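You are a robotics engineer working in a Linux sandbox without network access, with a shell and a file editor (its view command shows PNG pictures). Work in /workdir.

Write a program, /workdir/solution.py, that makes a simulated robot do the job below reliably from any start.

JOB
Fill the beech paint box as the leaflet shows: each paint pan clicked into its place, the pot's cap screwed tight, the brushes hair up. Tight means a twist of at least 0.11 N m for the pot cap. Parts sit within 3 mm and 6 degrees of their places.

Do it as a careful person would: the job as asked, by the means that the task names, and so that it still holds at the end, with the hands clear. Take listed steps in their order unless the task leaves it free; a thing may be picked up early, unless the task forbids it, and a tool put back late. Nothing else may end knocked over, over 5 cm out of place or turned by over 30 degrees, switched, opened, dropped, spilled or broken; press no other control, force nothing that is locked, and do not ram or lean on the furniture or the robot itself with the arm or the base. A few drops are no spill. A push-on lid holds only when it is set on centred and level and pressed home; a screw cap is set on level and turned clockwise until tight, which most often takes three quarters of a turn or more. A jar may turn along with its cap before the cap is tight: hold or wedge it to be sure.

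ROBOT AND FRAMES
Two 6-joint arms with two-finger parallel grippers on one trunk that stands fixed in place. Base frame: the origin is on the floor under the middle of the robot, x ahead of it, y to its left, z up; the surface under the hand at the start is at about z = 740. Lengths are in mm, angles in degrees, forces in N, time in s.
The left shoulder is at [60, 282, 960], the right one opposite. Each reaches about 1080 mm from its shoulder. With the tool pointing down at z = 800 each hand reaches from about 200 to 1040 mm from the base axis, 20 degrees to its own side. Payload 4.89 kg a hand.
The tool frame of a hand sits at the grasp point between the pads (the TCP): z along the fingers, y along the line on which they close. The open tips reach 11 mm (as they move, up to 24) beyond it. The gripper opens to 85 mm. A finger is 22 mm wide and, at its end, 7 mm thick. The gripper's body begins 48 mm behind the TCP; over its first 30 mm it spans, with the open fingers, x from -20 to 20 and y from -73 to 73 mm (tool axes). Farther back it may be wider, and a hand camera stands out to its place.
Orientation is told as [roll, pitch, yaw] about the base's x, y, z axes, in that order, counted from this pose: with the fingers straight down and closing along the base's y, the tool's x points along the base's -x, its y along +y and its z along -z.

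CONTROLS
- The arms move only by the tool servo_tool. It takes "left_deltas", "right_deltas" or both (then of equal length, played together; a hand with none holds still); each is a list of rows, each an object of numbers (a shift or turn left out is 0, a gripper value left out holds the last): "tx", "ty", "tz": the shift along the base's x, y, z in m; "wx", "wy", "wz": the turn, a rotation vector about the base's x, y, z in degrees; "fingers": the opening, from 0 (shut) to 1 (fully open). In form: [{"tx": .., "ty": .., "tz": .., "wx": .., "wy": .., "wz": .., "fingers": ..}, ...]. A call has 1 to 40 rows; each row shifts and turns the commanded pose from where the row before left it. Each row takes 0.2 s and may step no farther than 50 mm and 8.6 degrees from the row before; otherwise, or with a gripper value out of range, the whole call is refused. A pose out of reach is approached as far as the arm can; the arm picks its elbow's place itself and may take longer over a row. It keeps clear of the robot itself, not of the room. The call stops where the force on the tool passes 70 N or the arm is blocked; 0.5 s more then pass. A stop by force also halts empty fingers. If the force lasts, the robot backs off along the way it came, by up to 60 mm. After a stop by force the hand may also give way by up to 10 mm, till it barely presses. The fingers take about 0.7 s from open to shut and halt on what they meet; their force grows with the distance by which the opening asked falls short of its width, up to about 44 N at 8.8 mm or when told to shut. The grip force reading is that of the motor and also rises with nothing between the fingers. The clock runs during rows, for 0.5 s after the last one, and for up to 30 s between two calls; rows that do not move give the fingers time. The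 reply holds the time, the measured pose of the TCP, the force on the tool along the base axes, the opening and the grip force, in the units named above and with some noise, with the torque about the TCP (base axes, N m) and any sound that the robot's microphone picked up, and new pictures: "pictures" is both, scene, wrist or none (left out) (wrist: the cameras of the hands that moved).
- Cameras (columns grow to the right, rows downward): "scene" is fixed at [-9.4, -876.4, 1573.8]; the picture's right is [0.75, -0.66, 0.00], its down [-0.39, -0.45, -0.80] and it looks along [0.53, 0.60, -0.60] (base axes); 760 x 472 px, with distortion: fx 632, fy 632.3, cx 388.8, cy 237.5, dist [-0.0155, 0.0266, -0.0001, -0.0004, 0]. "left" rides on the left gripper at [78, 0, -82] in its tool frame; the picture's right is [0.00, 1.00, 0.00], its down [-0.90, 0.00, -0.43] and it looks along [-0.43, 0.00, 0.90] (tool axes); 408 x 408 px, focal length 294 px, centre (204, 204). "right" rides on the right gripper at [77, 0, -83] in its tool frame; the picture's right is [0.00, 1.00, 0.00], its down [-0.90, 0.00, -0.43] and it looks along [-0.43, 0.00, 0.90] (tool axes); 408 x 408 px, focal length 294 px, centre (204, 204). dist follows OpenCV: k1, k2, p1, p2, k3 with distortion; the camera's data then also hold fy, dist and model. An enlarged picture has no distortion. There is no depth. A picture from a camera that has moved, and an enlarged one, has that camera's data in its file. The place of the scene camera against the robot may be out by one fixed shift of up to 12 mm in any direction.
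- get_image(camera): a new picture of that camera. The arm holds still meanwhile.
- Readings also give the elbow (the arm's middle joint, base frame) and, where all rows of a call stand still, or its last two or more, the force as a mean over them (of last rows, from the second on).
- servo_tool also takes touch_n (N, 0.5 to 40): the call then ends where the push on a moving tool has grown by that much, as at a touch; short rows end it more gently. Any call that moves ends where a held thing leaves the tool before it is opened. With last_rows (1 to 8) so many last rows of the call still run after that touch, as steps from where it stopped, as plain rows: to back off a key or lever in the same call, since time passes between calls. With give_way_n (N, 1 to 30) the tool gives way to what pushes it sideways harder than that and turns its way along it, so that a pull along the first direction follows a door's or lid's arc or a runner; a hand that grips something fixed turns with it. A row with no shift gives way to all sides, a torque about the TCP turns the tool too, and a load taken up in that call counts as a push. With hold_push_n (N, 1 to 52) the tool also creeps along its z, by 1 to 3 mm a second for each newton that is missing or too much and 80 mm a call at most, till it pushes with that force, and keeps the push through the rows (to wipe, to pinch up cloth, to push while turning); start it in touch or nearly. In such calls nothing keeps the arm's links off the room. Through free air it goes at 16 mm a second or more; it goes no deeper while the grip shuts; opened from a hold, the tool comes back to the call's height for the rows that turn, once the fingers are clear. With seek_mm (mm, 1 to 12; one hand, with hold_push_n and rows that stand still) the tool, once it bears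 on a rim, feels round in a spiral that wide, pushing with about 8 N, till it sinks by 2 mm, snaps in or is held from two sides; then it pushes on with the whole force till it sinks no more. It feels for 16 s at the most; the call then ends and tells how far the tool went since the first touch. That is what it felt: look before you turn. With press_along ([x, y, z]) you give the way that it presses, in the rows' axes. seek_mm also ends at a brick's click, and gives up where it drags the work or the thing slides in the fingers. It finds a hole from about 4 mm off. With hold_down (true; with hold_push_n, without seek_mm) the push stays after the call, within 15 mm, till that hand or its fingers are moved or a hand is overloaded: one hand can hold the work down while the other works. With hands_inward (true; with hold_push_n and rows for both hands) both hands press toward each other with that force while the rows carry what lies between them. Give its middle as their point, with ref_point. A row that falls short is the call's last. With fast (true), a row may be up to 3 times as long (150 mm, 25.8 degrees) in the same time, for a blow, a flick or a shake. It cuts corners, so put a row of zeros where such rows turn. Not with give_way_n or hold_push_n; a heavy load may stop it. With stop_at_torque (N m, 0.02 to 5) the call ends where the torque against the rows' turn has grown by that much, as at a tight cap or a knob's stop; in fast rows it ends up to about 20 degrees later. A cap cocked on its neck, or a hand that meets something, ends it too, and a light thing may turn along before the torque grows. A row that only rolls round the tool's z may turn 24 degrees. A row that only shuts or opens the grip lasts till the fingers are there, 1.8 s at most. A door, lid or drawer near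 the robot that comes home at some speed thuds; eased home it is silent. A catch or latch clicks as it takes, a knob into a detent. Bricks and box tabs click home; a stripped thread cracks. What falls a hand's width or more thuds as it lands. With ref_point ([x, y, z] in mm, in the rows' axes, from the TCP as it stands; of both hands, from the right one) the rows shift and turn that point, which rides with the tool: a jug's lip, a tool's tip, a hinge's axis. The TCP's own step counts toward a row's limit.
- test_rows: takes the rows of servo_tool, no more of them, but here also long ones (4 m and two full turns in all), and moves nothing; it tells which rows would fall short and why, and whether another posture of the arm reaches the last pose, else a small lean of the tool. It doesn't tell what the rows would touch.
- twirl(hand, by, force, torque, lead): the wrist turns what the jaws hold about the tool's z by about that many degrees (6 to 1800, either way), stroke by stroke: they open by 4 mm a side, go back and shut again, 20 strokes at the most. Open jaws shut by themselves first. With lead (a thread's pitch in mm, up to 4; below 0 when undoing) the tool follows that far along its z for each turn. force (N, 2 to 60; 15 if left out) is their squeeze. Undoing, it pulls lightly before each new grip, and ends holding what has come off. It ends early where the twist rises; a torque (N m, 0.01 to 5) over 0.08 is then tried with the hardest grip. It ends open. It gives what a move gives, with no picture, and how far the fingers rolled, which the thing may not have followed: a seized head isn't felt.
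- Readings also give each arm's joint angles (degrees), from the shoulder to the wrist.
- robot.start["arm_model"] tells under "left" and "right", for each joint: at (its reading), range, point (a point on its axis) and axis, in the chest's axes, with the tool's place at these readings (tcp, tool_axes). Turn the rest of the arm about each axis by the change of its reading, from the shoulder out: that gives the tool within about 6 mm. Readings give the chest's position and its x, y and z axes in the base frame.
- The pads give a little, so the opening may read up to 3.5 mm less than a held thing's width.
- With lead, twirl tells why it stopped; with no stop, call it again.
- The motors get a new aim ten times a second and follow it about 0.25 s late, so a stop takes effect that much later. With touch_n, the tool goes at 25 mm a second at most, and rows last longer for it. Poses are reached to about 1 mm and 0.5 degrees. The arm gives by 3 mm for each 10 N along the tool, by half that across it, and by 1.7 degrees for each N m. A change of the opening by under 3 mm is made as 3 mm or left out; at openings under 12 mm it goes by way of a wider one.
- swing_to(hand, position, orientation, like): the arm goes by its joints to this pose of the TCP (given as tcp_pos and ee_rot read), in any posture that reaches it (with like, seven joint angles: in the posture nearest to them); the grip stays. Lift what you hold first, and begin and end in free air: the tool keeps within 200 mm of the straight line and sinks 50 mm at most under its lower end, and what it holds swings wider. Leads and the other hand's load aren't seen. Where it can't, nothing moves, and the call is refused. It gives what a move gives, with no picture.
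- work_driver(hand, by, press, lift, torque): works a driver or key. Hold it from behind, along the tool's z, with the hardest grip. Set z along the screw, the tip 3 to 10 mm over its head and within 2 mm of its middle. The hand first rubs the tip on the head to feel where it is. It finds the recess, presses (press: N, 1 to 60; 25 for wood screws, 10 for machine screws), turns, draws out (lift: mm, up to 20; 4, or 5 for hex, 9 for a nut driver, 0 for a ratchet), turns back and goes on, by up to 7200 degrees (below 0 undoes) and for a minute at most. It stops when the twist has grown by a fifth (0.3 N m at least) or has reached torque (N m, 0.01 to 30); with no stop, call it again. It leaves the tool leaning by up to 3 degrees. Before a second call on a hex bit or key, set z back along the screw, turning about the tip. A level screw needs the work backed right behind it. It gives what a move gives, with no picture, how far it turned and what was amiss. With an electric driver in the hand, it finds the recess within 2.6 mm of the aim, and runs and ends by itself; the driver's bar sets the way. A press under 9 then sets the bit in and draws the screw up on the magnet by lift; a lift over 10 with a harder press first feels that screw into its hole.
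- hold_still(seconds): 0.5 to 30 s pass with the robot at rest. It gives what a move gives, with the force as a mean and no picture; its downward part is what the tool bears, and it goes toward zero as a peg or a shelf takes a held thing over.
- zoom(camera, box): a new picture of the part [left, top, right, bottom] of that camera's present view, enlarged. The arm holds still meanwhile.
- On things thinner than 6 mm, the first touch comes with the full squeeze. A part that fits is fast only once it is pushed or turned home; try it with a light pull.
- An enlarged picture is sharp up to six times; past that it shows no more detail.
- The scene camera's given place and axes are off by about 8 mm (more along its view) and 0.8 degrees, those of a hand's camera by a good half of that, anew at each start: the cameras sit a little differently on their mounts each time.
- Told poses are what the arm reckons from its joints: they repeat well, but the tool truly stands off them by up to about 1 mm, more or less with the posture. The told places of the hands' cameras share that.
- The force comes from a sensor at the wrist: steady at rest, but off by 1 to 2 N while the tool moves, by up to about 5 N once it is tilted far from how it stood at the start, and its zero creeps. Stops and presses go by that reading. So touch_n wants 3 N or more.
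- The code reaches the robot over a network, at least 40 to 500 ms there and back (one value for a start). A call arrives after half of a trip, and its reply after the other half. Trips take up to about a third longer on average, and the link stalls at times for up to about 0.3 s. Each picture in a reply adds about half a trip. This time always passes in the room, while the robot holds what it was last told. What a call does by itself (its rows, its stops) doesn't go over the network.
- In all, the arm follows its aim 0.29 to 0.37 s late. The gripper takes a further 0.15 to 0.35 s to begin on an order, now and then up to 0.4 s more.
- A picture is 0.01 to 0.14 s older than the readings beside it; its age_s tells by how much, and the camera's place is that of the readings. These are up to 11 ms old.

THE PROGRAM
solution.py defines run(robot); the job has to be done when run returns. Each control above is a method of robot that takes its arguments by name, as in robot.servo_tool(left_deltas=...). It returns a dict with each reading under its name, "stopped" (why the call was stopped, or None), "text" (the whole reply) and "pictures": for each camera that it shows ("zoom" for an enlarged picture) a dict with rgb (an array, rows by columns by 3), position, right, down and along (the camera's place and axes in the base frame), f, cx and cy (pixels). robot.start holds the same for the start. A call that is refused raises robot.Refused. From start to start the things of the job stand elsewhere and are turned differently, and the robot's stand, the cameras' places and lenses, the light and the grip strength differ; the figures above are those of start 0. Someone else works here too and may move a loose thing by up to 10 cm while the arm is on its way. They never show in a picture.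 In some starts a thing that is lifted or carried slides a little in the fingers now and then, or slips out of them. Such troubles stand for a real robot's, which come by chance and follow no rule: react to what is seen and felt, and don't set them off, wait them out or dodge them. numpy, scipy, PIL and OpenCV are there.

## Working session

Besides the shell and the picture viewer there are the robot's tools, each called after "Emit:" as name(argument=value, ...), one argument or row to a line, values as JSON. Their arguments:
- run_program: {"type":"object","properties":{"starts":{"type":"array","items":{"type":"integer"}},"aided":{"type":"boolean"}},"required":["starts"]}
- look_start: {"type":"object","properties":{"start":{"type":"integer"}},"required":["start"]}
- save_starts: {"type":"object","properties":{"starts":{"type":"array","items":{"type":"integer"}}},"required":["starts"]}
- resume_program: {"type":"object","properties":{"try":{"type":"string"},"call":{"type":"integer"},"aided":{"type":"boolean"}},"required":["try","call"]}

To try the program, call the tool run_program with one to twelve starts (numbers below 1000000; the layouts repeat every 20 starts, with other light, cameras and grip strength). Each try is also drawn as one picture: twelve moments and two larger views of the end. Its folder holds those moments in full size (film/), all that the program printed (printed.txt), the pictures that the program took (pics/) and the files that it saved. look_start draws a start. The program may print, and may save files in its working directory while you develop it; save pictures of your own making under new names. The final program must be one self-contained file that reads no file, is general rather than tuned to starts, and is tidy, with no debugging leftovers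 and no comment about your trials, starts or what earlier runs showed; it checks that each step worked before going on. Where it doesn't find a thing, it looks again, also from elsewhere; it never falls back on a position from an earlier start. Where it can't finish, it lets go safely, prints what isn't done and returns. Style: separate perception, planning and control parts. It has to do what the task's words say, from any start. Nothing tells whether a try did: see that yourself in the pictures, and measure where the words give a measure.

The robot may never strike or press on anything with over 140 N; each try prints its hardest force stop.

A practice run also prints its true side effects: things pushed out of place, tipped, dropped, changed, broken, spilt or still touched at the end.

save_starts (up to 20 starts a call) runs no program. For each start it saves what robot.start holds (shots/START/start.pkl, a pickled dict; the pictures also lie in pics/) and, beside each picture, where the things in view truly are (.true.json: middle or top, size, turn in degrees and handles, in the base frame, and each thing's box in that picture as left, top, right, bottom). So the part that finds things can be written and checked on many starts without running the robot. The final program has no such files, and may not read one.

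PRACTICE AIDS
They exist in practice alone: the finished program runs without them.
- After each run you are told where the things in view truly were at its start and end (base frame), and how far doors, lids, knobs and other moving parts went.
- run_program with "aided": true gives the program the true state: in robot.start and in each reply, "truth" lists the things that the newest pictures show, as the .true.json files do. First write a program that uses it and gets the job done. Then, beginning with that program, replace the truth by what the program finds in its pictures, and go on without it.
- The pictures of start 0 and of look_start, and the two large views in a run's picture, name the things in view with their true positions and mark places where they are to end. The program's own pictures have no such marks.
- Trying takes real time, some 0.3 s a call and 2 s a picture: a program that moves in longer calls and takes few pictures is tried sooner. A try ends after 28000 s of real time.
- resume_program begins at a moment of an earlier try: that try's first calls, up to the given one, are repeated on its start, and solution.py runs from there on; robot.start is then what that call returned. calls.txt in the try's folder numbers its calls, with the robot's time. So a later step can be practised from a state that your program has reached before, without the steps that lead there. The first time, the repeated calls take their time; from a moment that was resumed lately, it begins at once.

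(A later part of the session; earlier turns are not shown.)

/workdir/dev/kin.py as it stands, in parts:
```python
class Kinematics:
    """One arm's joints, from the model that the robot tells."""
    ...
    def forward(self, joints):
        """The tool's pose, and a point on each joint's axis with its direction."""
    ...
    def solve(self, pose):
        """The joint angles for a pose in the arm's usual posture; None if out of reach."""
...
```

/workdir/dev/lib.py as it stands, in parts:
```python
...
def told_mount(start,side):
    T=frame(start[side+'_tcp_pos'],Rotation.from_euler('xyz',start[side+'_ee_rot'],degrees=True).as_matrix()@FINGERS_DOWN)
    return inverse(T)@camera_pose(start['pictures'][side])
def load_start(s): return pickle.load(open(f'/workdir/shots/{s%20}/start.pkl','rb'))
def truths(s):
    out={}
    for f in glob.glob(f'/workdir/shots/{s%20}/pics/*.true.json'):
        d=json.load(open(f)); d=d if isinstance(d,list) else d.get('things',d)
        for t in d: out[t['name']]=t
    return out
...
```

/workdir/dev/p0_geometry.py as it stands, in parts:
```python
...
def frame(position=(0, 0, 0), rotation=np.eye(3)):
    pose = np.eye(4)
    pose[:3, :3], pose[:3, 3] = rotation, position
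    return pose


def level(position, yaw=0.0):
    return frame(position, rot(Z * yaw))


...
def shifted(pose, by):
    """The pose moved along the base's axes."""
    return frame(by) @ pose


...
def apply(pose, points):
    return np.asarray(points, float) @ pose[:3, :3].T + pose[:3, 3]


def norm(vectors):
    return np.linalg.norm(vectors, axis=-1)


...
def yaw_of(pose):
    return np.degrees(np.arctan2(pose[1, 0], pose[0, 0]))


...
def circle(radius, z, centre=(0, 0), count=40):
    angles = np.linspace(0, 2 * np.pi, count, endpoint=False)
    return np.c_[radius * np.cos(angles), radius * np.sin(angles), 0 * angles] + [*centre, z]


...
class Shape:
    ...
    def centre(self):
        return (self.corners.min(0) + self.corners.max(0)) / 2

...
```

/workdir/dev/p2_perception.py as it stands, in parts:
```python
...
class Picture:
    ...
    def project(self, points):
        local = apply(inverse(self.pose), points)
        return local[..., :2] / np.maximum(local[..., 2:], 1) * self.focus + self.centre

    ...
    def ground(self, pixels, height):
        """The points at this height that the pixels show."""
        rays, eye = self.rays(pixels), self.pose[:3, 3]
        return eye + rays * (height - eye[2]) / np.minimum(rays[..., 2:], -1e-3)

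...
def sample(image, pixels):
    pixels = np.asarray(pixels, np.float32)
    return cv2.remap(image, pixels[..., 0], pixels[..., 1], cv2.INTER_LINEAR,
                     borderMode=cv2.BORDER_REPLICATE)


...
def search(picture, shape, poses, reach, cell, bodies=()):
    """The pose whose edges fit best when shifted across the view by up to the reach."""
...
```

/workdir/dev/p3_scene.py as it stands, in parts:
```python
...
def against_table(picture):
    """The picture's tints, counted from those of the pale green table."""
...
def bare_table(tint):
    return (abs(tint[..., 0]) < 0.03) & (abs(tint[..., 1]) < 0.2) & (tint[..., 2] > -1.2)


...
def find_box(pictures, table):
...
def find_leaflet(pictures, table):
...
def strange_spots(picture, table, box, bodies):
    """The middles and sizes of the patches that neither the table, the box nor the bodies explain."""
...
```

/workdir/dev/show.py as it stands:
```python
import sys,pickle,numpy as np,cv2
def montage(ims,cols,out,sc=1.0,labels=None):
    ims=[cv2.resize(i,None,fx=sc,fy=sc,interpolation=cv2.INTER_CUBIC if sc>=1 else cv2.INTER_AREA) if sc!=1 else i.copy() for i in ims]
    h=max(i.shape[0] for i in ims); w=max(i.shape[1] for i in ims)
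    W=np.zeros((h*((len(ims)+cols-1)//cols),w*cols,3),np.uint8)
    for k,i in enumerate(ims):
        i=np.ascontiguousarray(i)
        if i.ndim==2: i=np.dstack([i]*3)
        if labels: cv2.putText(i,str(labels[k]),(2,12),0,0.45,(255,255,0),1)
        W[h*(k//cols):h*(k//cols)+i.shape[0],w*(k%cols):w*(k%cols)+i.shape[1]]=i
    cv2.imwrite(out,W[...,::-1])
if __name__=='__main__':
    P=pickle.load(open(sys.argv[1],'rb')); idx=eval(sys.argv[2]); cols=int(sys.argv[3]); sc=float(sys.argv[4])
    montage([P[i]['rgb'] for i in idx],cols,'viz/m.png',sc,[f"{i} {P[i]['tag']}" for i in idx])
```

View /workdir/viz/m.png

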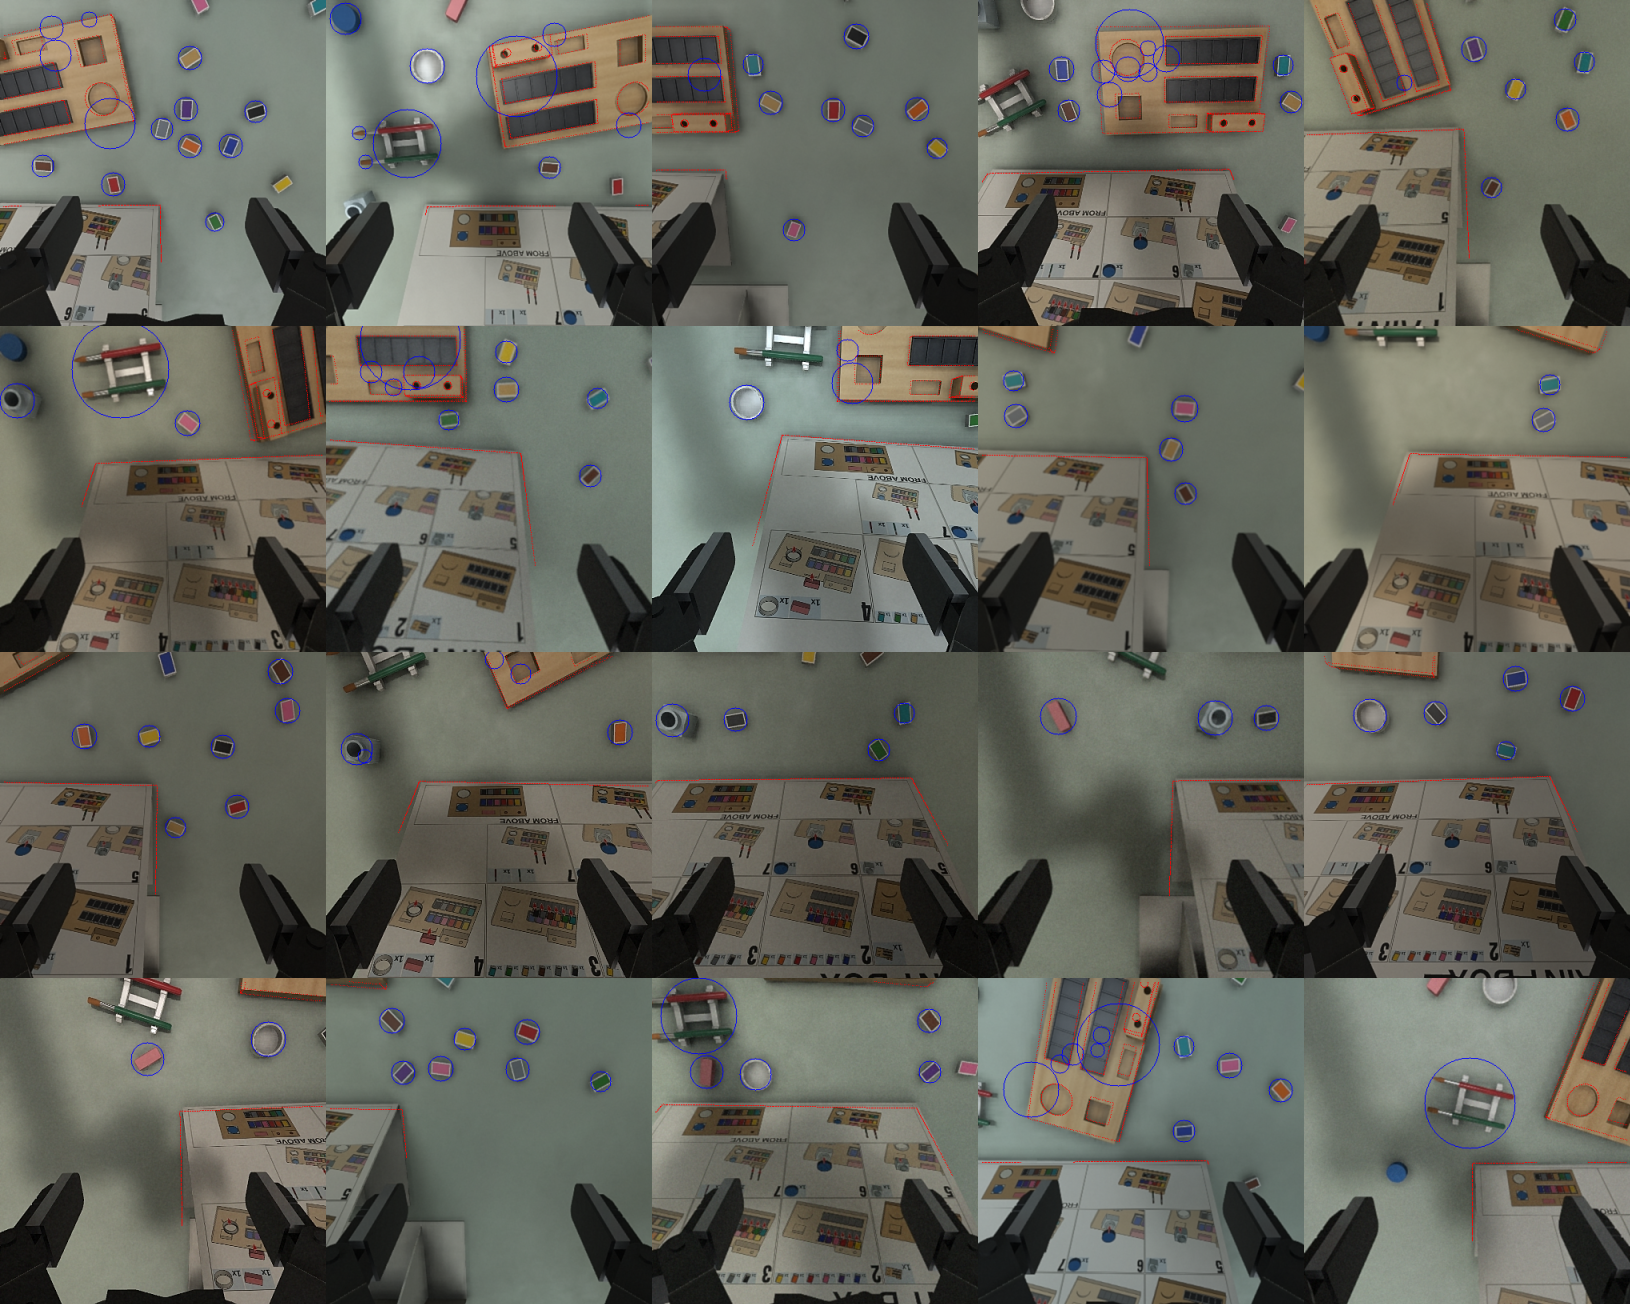

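```bash
cd /workdir; cat >> dev/p3_scene.py <<'EOF'


def colour_of(picture, shape, pose):
    """The tint of the shape's face, against the table around it."""
    tint = against_table(picture)
    middle = apply(pose, shape.centre)
    around = np.vstack([circle(shape.radius + extra, 0) for extra in (8, 14)]) + middle
    ring = sample(tint, picture.project(around)[None])[0]
    ring = ring[bare_table(ring)]
    table = np.median(ring, axis=0) if len(ring) > 8 else np.zeros(3)
    face = sample(tint, picture.project(apply(pose, shape.face))[None])[0]
    return np.median(face, axis=0) - table
EOF
cat > dev/t9.py <<'EOF'
exec(open('dev/lib.py').read())
ims=[];lab=[];C={}
for s in eval(sys.argv[1]):
    P=pickle.load(open(f'runs/007_start{s}/pics.pkl','rb')); st=load_start(s); tr=truths(s)
    eyes={k:Eye(told_mount(st,k)) for k in('left','right')}
    W=[Picture(p,eyes[p['side']],p['gap']) for p in P if p['tag']=='tile']
    box=find_box(W,740); lf=find_leaflet(W,740); seen=[]
    for p in W:
        for m,size in strange_spots(p,740,box,[(LEAFLET,lf,12),(BOX,box,10)]):
            if size>80 or size<25 or any(norm(m-q)<20 and e is p.eye for q,e in seen): continue
            seen.append((m,p.eye))
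            res=[]; t=time.time()
            for sh in (PAN,ERASER,DISH,POT,CAP):
                poses=[level([*m[:2],740],y) for y in (np.arange(0,sh.period,5) if sh.period else [0])]
                poses=[shifted(q,p.ground(p.project(m),740+sh.centre[2])-apply(q,sh.centre)) for q in poses]
                sc,pose=search(p,sh,poses,10,0.7)
                r=fit([p],sh,pose,[1.5,1,.8],[10,10,3,1,1,10 if sh.period else .1],prior=level([*pose[:2,3],740],yaw_of(pose)))
                res.append((r.support,sc,sh,r.pose))
            res.sort(key=lambda x:-x[0]-x[1])
            name=min(tr,key=lambda n:norm(np.array(tr[n]['centre'][:2])-m[:2]))
            if norm(np.array(tr[name]['centre'][:2])-m[:2])>22: name='?'+res[0][2].kind
            col=colour_of(p,res[0][2],res[0][3])
            C.setdefault(name,[]).append((res[0][2].kind,res[0][0],res[0][1],res[1][0],res[1][1],*col))
pickle.dump(C,open('dev/cols.pkl','wb'))
print(time.time()-t)
for n in sorted(C):
    a=np.array([c[1:] for c in C[n]]); k=[c[0] for c in C[n]]
    print(n,len(a),{x:k.count(x) for x in set(k)},'sup',a[:,0].min().round(2),a[:,0].mean().round(2),'sc',a[:,1].min().round(2),a[:,1].mean().round(2),'2nd',a[:,2].max().round(2),a[:,3].max().round(2),'col',np.median(a[:,4:],0),a[:,4:].std(0))
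print(np.array([c[5:] for c in C['?pan']]))
EOF
time python3 dev/t9.py "range(10)"
```

```text
Traceback (most recent call last):
  File "/workdir/dev/t9.py", line 9, in <module>
    for m,size in strange_spots(p,740,box,[(LEAFLET,lf,12),(BOX,box,10)]):
                  ~~~~~~~~~~~~~^^^^^^^^^^^^^^^^^^^^^^^^^^^^^^^^^^^^^^^^^^
  File "/workdir/dev/p3_scene.py", line 96, in strange_spots
    strange = np.uint8(~plain & ~picture.covered([picture.hand, *bodies]))
                                 ~~~~~~~~~~~~~~~^^^^^^^^^^^^^^^^^^^^^^^^^
  File "/workdir/dev/p2_perception.py", line 74, in covered
    points = apply(pose, grown)
  File "/workdir/dev/p0_geometry.py", line 60, in apply
    return np.asarray(points, float) @ pose[:3, :3].T + pose[:3, 3]
                                       ~~~~^^^^^^^^
TypeError: 'NoneType' object is not subscriptable

real	0m16.750s
user	0m15.758s
sys	0m1.120s
```

```bash
cd /workdir; python3 - <<'EOF'
s=open('dev/t9.py').read()
s=s.replace("box=find_box(W,740); lf=find_leaflet(W,740);","WW=[Picture(p,eyes[p['side']],p['gap']) for p in P if p['tag']=='wide']; box=find_box(WW,740); lf=find_leaflet(WW,740);")
open('dev/t9.py','w').write(s)
EOF
time python3 dev/t9.py "range(10)"
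```

```text
0.3569209575653076
?cap 9 {'cap': 9} sup 0.59 0.8 sc 0.58 0.65 2nd 0.3 0.29 col [-0.04 -0.68 -0.21] [0.02 0.15 0.11]
?eraser 3 {'eraser': 3} sup 0.41 0.5 sc 0.36 0.4 2nd 0.37 0.33 col [ 0.    0.   -0.21] [0.   0.01 0.06]
?pan 20 {'pan': 20} sup 0.56 0.75 sc 0.58 0.69 2nd 0.67 0.51 col [-0.07 -0.04 -0.65] [0.   0.04 0.39]
beige paint pan 12 {'pan': 12} sup 0.58 0.73 sc 0.53 0.65 2nd 0.74 0.53 col [ 0.05  0.63 -0.07] [0.01 0.03 0.02]
block eraser 10 {'eraser': 10} sup 0.41 0.65 sc 0.52 0.56 2nd 0.5 0.43 col [-0.29  0.38 -0.03] [0.01 0.01 0.05]
blue paint pan 10 {'pan': 10} sup 0.68 0.76 sc 0.65 0.7 2nd 0.6 0.47 col [-0.31 -0.99 -0.55] [0.01 0.06 0.04]
brown paint pan 11 {'pan': 11} sup 0.6 0.73 sc 0.57 0.66 2nd 0.63 0.48 col [-0.16  0.61 -0.71] [0.   0.08 0.07]
green paint pan 11 {'pan': 11} sup 0.48 0.7 sc 0.6 0.68 2nd 0.6 0.49 col [ 0.53 -0.   -0.64] [0.09 0.02 0.1 ]
mixing dish 10 {'dish': 10} sup 0.32 0.58 sc 0.51 0.6 2nd 0.41 0.42 col [-0.05  0.01  0.21] [0.   0.01 0.03]
orange paint pan 11 {'pan': 11} sup 0.6 0.77 sc 0.58 0.67 2nd 0.63 0.49 col [-0.04  1.34 -0.38] [0.05 0.17 0.07]
pink paint pan 10 {'pan': 10} sup 0.59 0.74 sc 0.55 0.65 2nd 0.59 0.5 col [-0.52  0.33 -0.02] [0.02 0.02 0.02]
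purple paint pan 11 {'pan': 11} sup 0.64 0.77 sc 0.55 0.7 2nd 0.62 0.51 col [-0.6  -0.32 -0.47] [0.06 0.02 0.05]
red paint pan 10 {'pan': 10} sup 0.68 0.79 sc 0.62 0.71 2nd 0.63 0.53 col [-0.64  1.09 -0.62] [0.04 0.08 0.06]
square water pot 13 {'pot': 13} sup 0.52 0.66 sc 0.51 0.55 2nd 0.52 0.42 col [-0.04 -0.11  0.24] [0.   0.01 0.03]
teal paint pan 12 {'pan': 12} sup 0.61 0.73 sc 0.62 0.68 2nd 0.63 0.51 col [ 0.35 -0.97 -0.38] [0.06 0.12 0.07]
yellow paint pan 10 {'pan': 10} sup 0.67 0.79 sc 0.64 0.7 2nd 0.63 0.5 col [ 0.47  1.42 -0.22] [0.05 0.12 0.04]
[[-0.07 -0.11 -0.17]
 [-0.08 -0.02 -1.14]
 [-0.08 -0.04 -1.09]
 [-0.07 -0.11 -0.22]
 [-0.07 -0.1  -0.2 ]
 [-0.06 -0.03 -0.8 ]
 [-0.08 -0.03 -1.06]
 [-0.07 -0.1  -0.18]
 [-0.07 -0.11 -0.18]
 [-0.07 -0.02 -1.11]
 [-0.07 -0.1  -0.2 ]
 [-0.07 -0.04 -0.69]
 [-0.07 -0.03 -1.02]
 [-0.07 -0.11 -0.22]
 [-0.07 -0.03 -0.61]
 [-0.06 -0.04 -1.03]
 [-0.07 -0.04 -0.91]
 [-0.07 -0.12 -0.24]
 [-0.07 -0.04 -1.  ]
 [-0.07 -0.12 -0.22]]
real	1m41.623s
user	1m39.628s
sys	0m2.765s
```

```bash
cd /workdir; ls dev; wc -l dev/p*.py; python3 dev/show.py runs/006_start0/pics.pkl "range(4,22)" 6 0.6
```

```text
base.py
boxfit.pkl
cols.pkl
eye0.pkl
fitbox.py
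kin.py
lib.py
mont.py
ortho.py
p0_geometry.py
p1_shapes.py
p2_perception.py
p3_scene.py
show.py
t1.py
t2.py
t3.py
t4.py
t5.py
t6.py
t7.py
t8.py
t9.py
  183 dev/p0_geometry.py
   71 dev/p1_shapes.py
  254 dev/p2_perception.py
  121 dev/p3_scene.py
  629 total
```

View /workdir/viz/m.png

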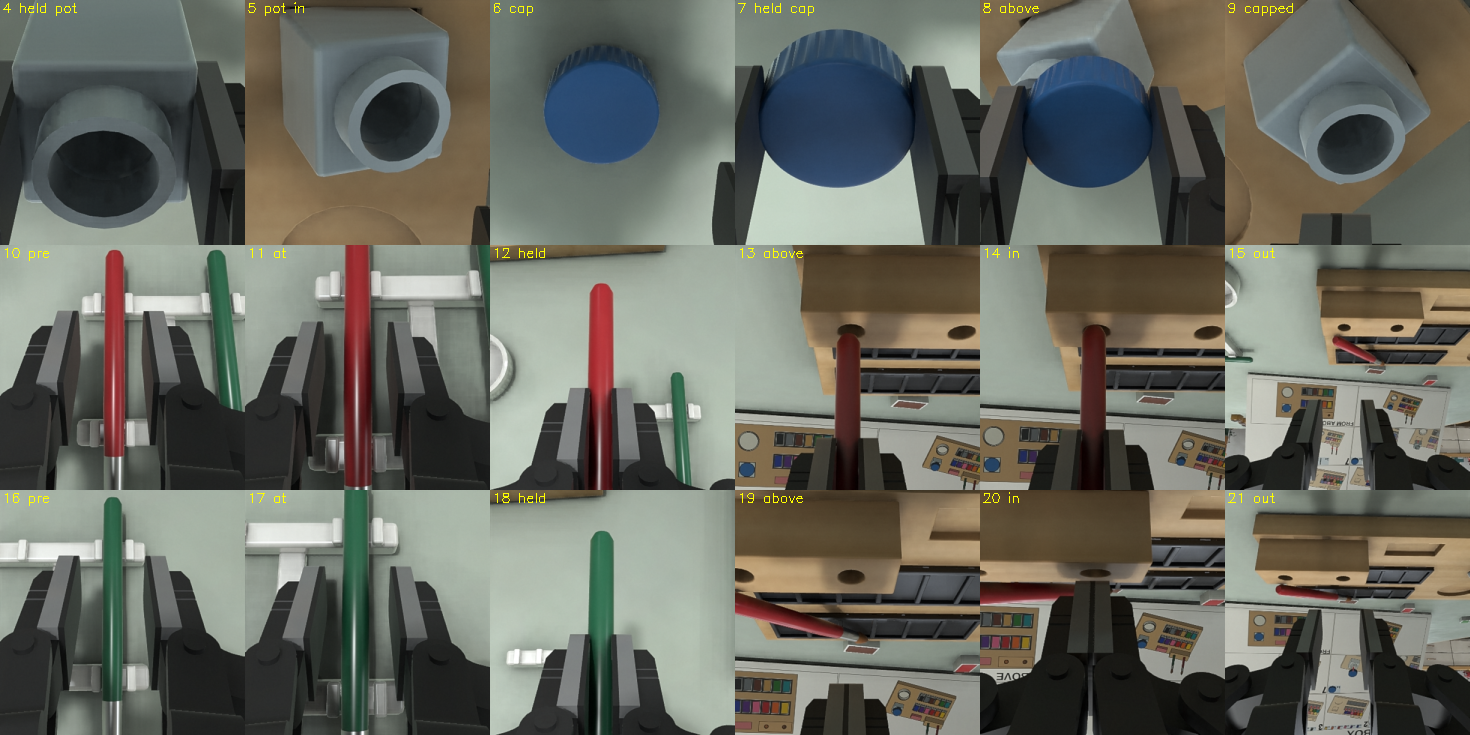

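```bash
cd /workdir; cat > dev/t10.py <<'EOF'
exec(open('dev/lib.py').read()); exec(open('dev/kin.py').read())
st=load_start(0)
for side in ('left','right'):
    k=Kinematics(st,side); print(k.zero,k.low,k.high)
    T=frame([600,0,800],FINGERS_DOWN); q=k.solve(T); t,p,a=k.forward(q); print(q); print(np.c_[p-T[:3,3],a])
print(np.array([[*load_start(s)['left_tcp_pos'],*load_start(s)['left_ee_rot'],*load_start(s)['right_tcp_pos'],*load_start(s)['right_ee_rot']] for s in range(0,20,2)]))
print(st.keys())
EOF
python3 dev/t10.py; grep -h -i -E "twirl|snap|heard|left the tool" runs/00[56]_start0/printed.txt | cut -c1-420 | head -12
```

```text
[ -0.17   2.02 107.19 109.2   89.96  -0.17] [-170.  -95.    2.  -66. -170. -175.] [170. 112. 164. 273. 170. 175.]
[ 26.57  39.    90.3  129.3   89.99  26.57]
[[-540.    419.9   160.1     0.      0.     -1.  ]
 [-601.74  296.48  160.1     0.45    0.89    0.  ]
 [-303.98  293.96  490.37    0.45    0.89    0.  ]
 [ -32.63  158.25  242.08   -0.45   -0.89   -0.  ]
 [ -89.42   44.65  242.08    0.89   -0.45    0.  ]
 [  -0.03    0.01  142.1    -0.      0.      1.  ]]
[ 14.96  14.37  89.41 103.79  89.84  14.98] [-170.  -95.    2.  -66. -170. -175.] [170. 112. 164. 273. 170. 175.]
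[ 26.58  39.    90.3  129.3   90.01  26.58]
[[-540.   -420.1   160.1     0.      0.      1.  ]
 [-601.73 -296.71  160.1    -0.45    0.89    0.  ]
 [-303.97 -294.15  490.41   -0.45    0.89   -0.  ]
 [ -32.68 -158.38  242.15    0.45   -0.89    0.  ]
 [ -89.53  -44.8   242.15   -0.89   -0.45    0.  ]
 [  -0.04   -0.03  142.14   -0.      0.     -1.  ]]
[[ 545.6  287.2 1013.6    0.     0.     0.   591.5 -138.6 1036.2    0.2    0.     0. ]
 [ 538.9  420.7 1030.3    0.     0.     0.   557.6  -56.9 1064.     0.     0.     0. ]
 [ 701.9  378.9 1046.    -0.1   -0.1    0.   624.2 -176.1 1050.     0.     0.     0. ]
 [ 481.8  560.  1093.3    0.     0.     0.   560.7   -7.5 1062.7    0.    -0.1    0. ]
 [ 668.   393.1 1061.8    0.     0.     0.   637.2 -177.7 1006.4   -0.1    0.     0. ]
 [ 672.7  379.8 1049.8    0.     0.     0.   540.4 -148.3 1061.     0.     0.     0. ]
 [ 485.   436.5 1023.2    0.     0.     0.1  557.   -58.7 1028.     0.     0.1    0.1]
 [ 547.4  424.  1008.4    0.     0.     0.   548.7 -114.8 1015.1    0.     0.     0. ]
 [ 569.3  424.6 1011.4    0.     0.     0.   614.5  -47.5  987.9    0.     0.     0. ]
 [ 629.1  401.7 1056.4    0.     0.     0.   535.7 -165.4  990.9    0.     0.     0. ]]
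dict_keys(['stopped', 'text', 'clock', 'left_tcp_pos', 'left_ee_rot', 'left_wrist_force', 'left_moment', 'left_finger_gap', 'left_grip_force', 'left_joint angles', 'left_elbow', 'right_tcp_pos', 'right_ee_rot', 'right_wrist_force', 'right_moment', 'right_finger_gap', 'right_grip_force', 'right_joint angles', 'right_elbow', 'chest position', 'chest axes', 'pictures', 'arm_model'])
push 33.3 [732.1, -16.3, 789.1] [0.0, 0.0, 101.0] F [-2.9, 0.3, 14.9] M [0.0, 0.05, 0.0] gap 30.1 16.1 |  ['heard: snap'] {'heard': 'snap'}
STOP stopped in row 1 (right hand): the held thing left the tool; the commanded pose is now the measured one
twirl 134.4 [630.2, 86.3, 823.8] [-0.6, -0.1, 57.8] F [-0.1, -0.1, 1.0] M [0.04, -0.01, 0.01] gap 0.0 34.0 | the grip shut on nothing ['fingers rolled: 160.0', 'strokes: 2'] {'fingers rolled': 160.0, 'strokes': 2}
twirl 137.0 [630.2, 86.3, 823.8] [-0.6, -0.1, 57.8] F [-0.3, 0.0, 1.1] M [0.03, -0.02, 0.01] gap 0.0 34.7 | the jaws are shut, and hold nothing ['fingers rolled: 0.0', 'strokes: 0'] {'fingers rolled': 0.0, 'strokes': 0}
STOP stopped in row 15 (right hand): the held thing left the tool; the commanded pose is now the measured one
```

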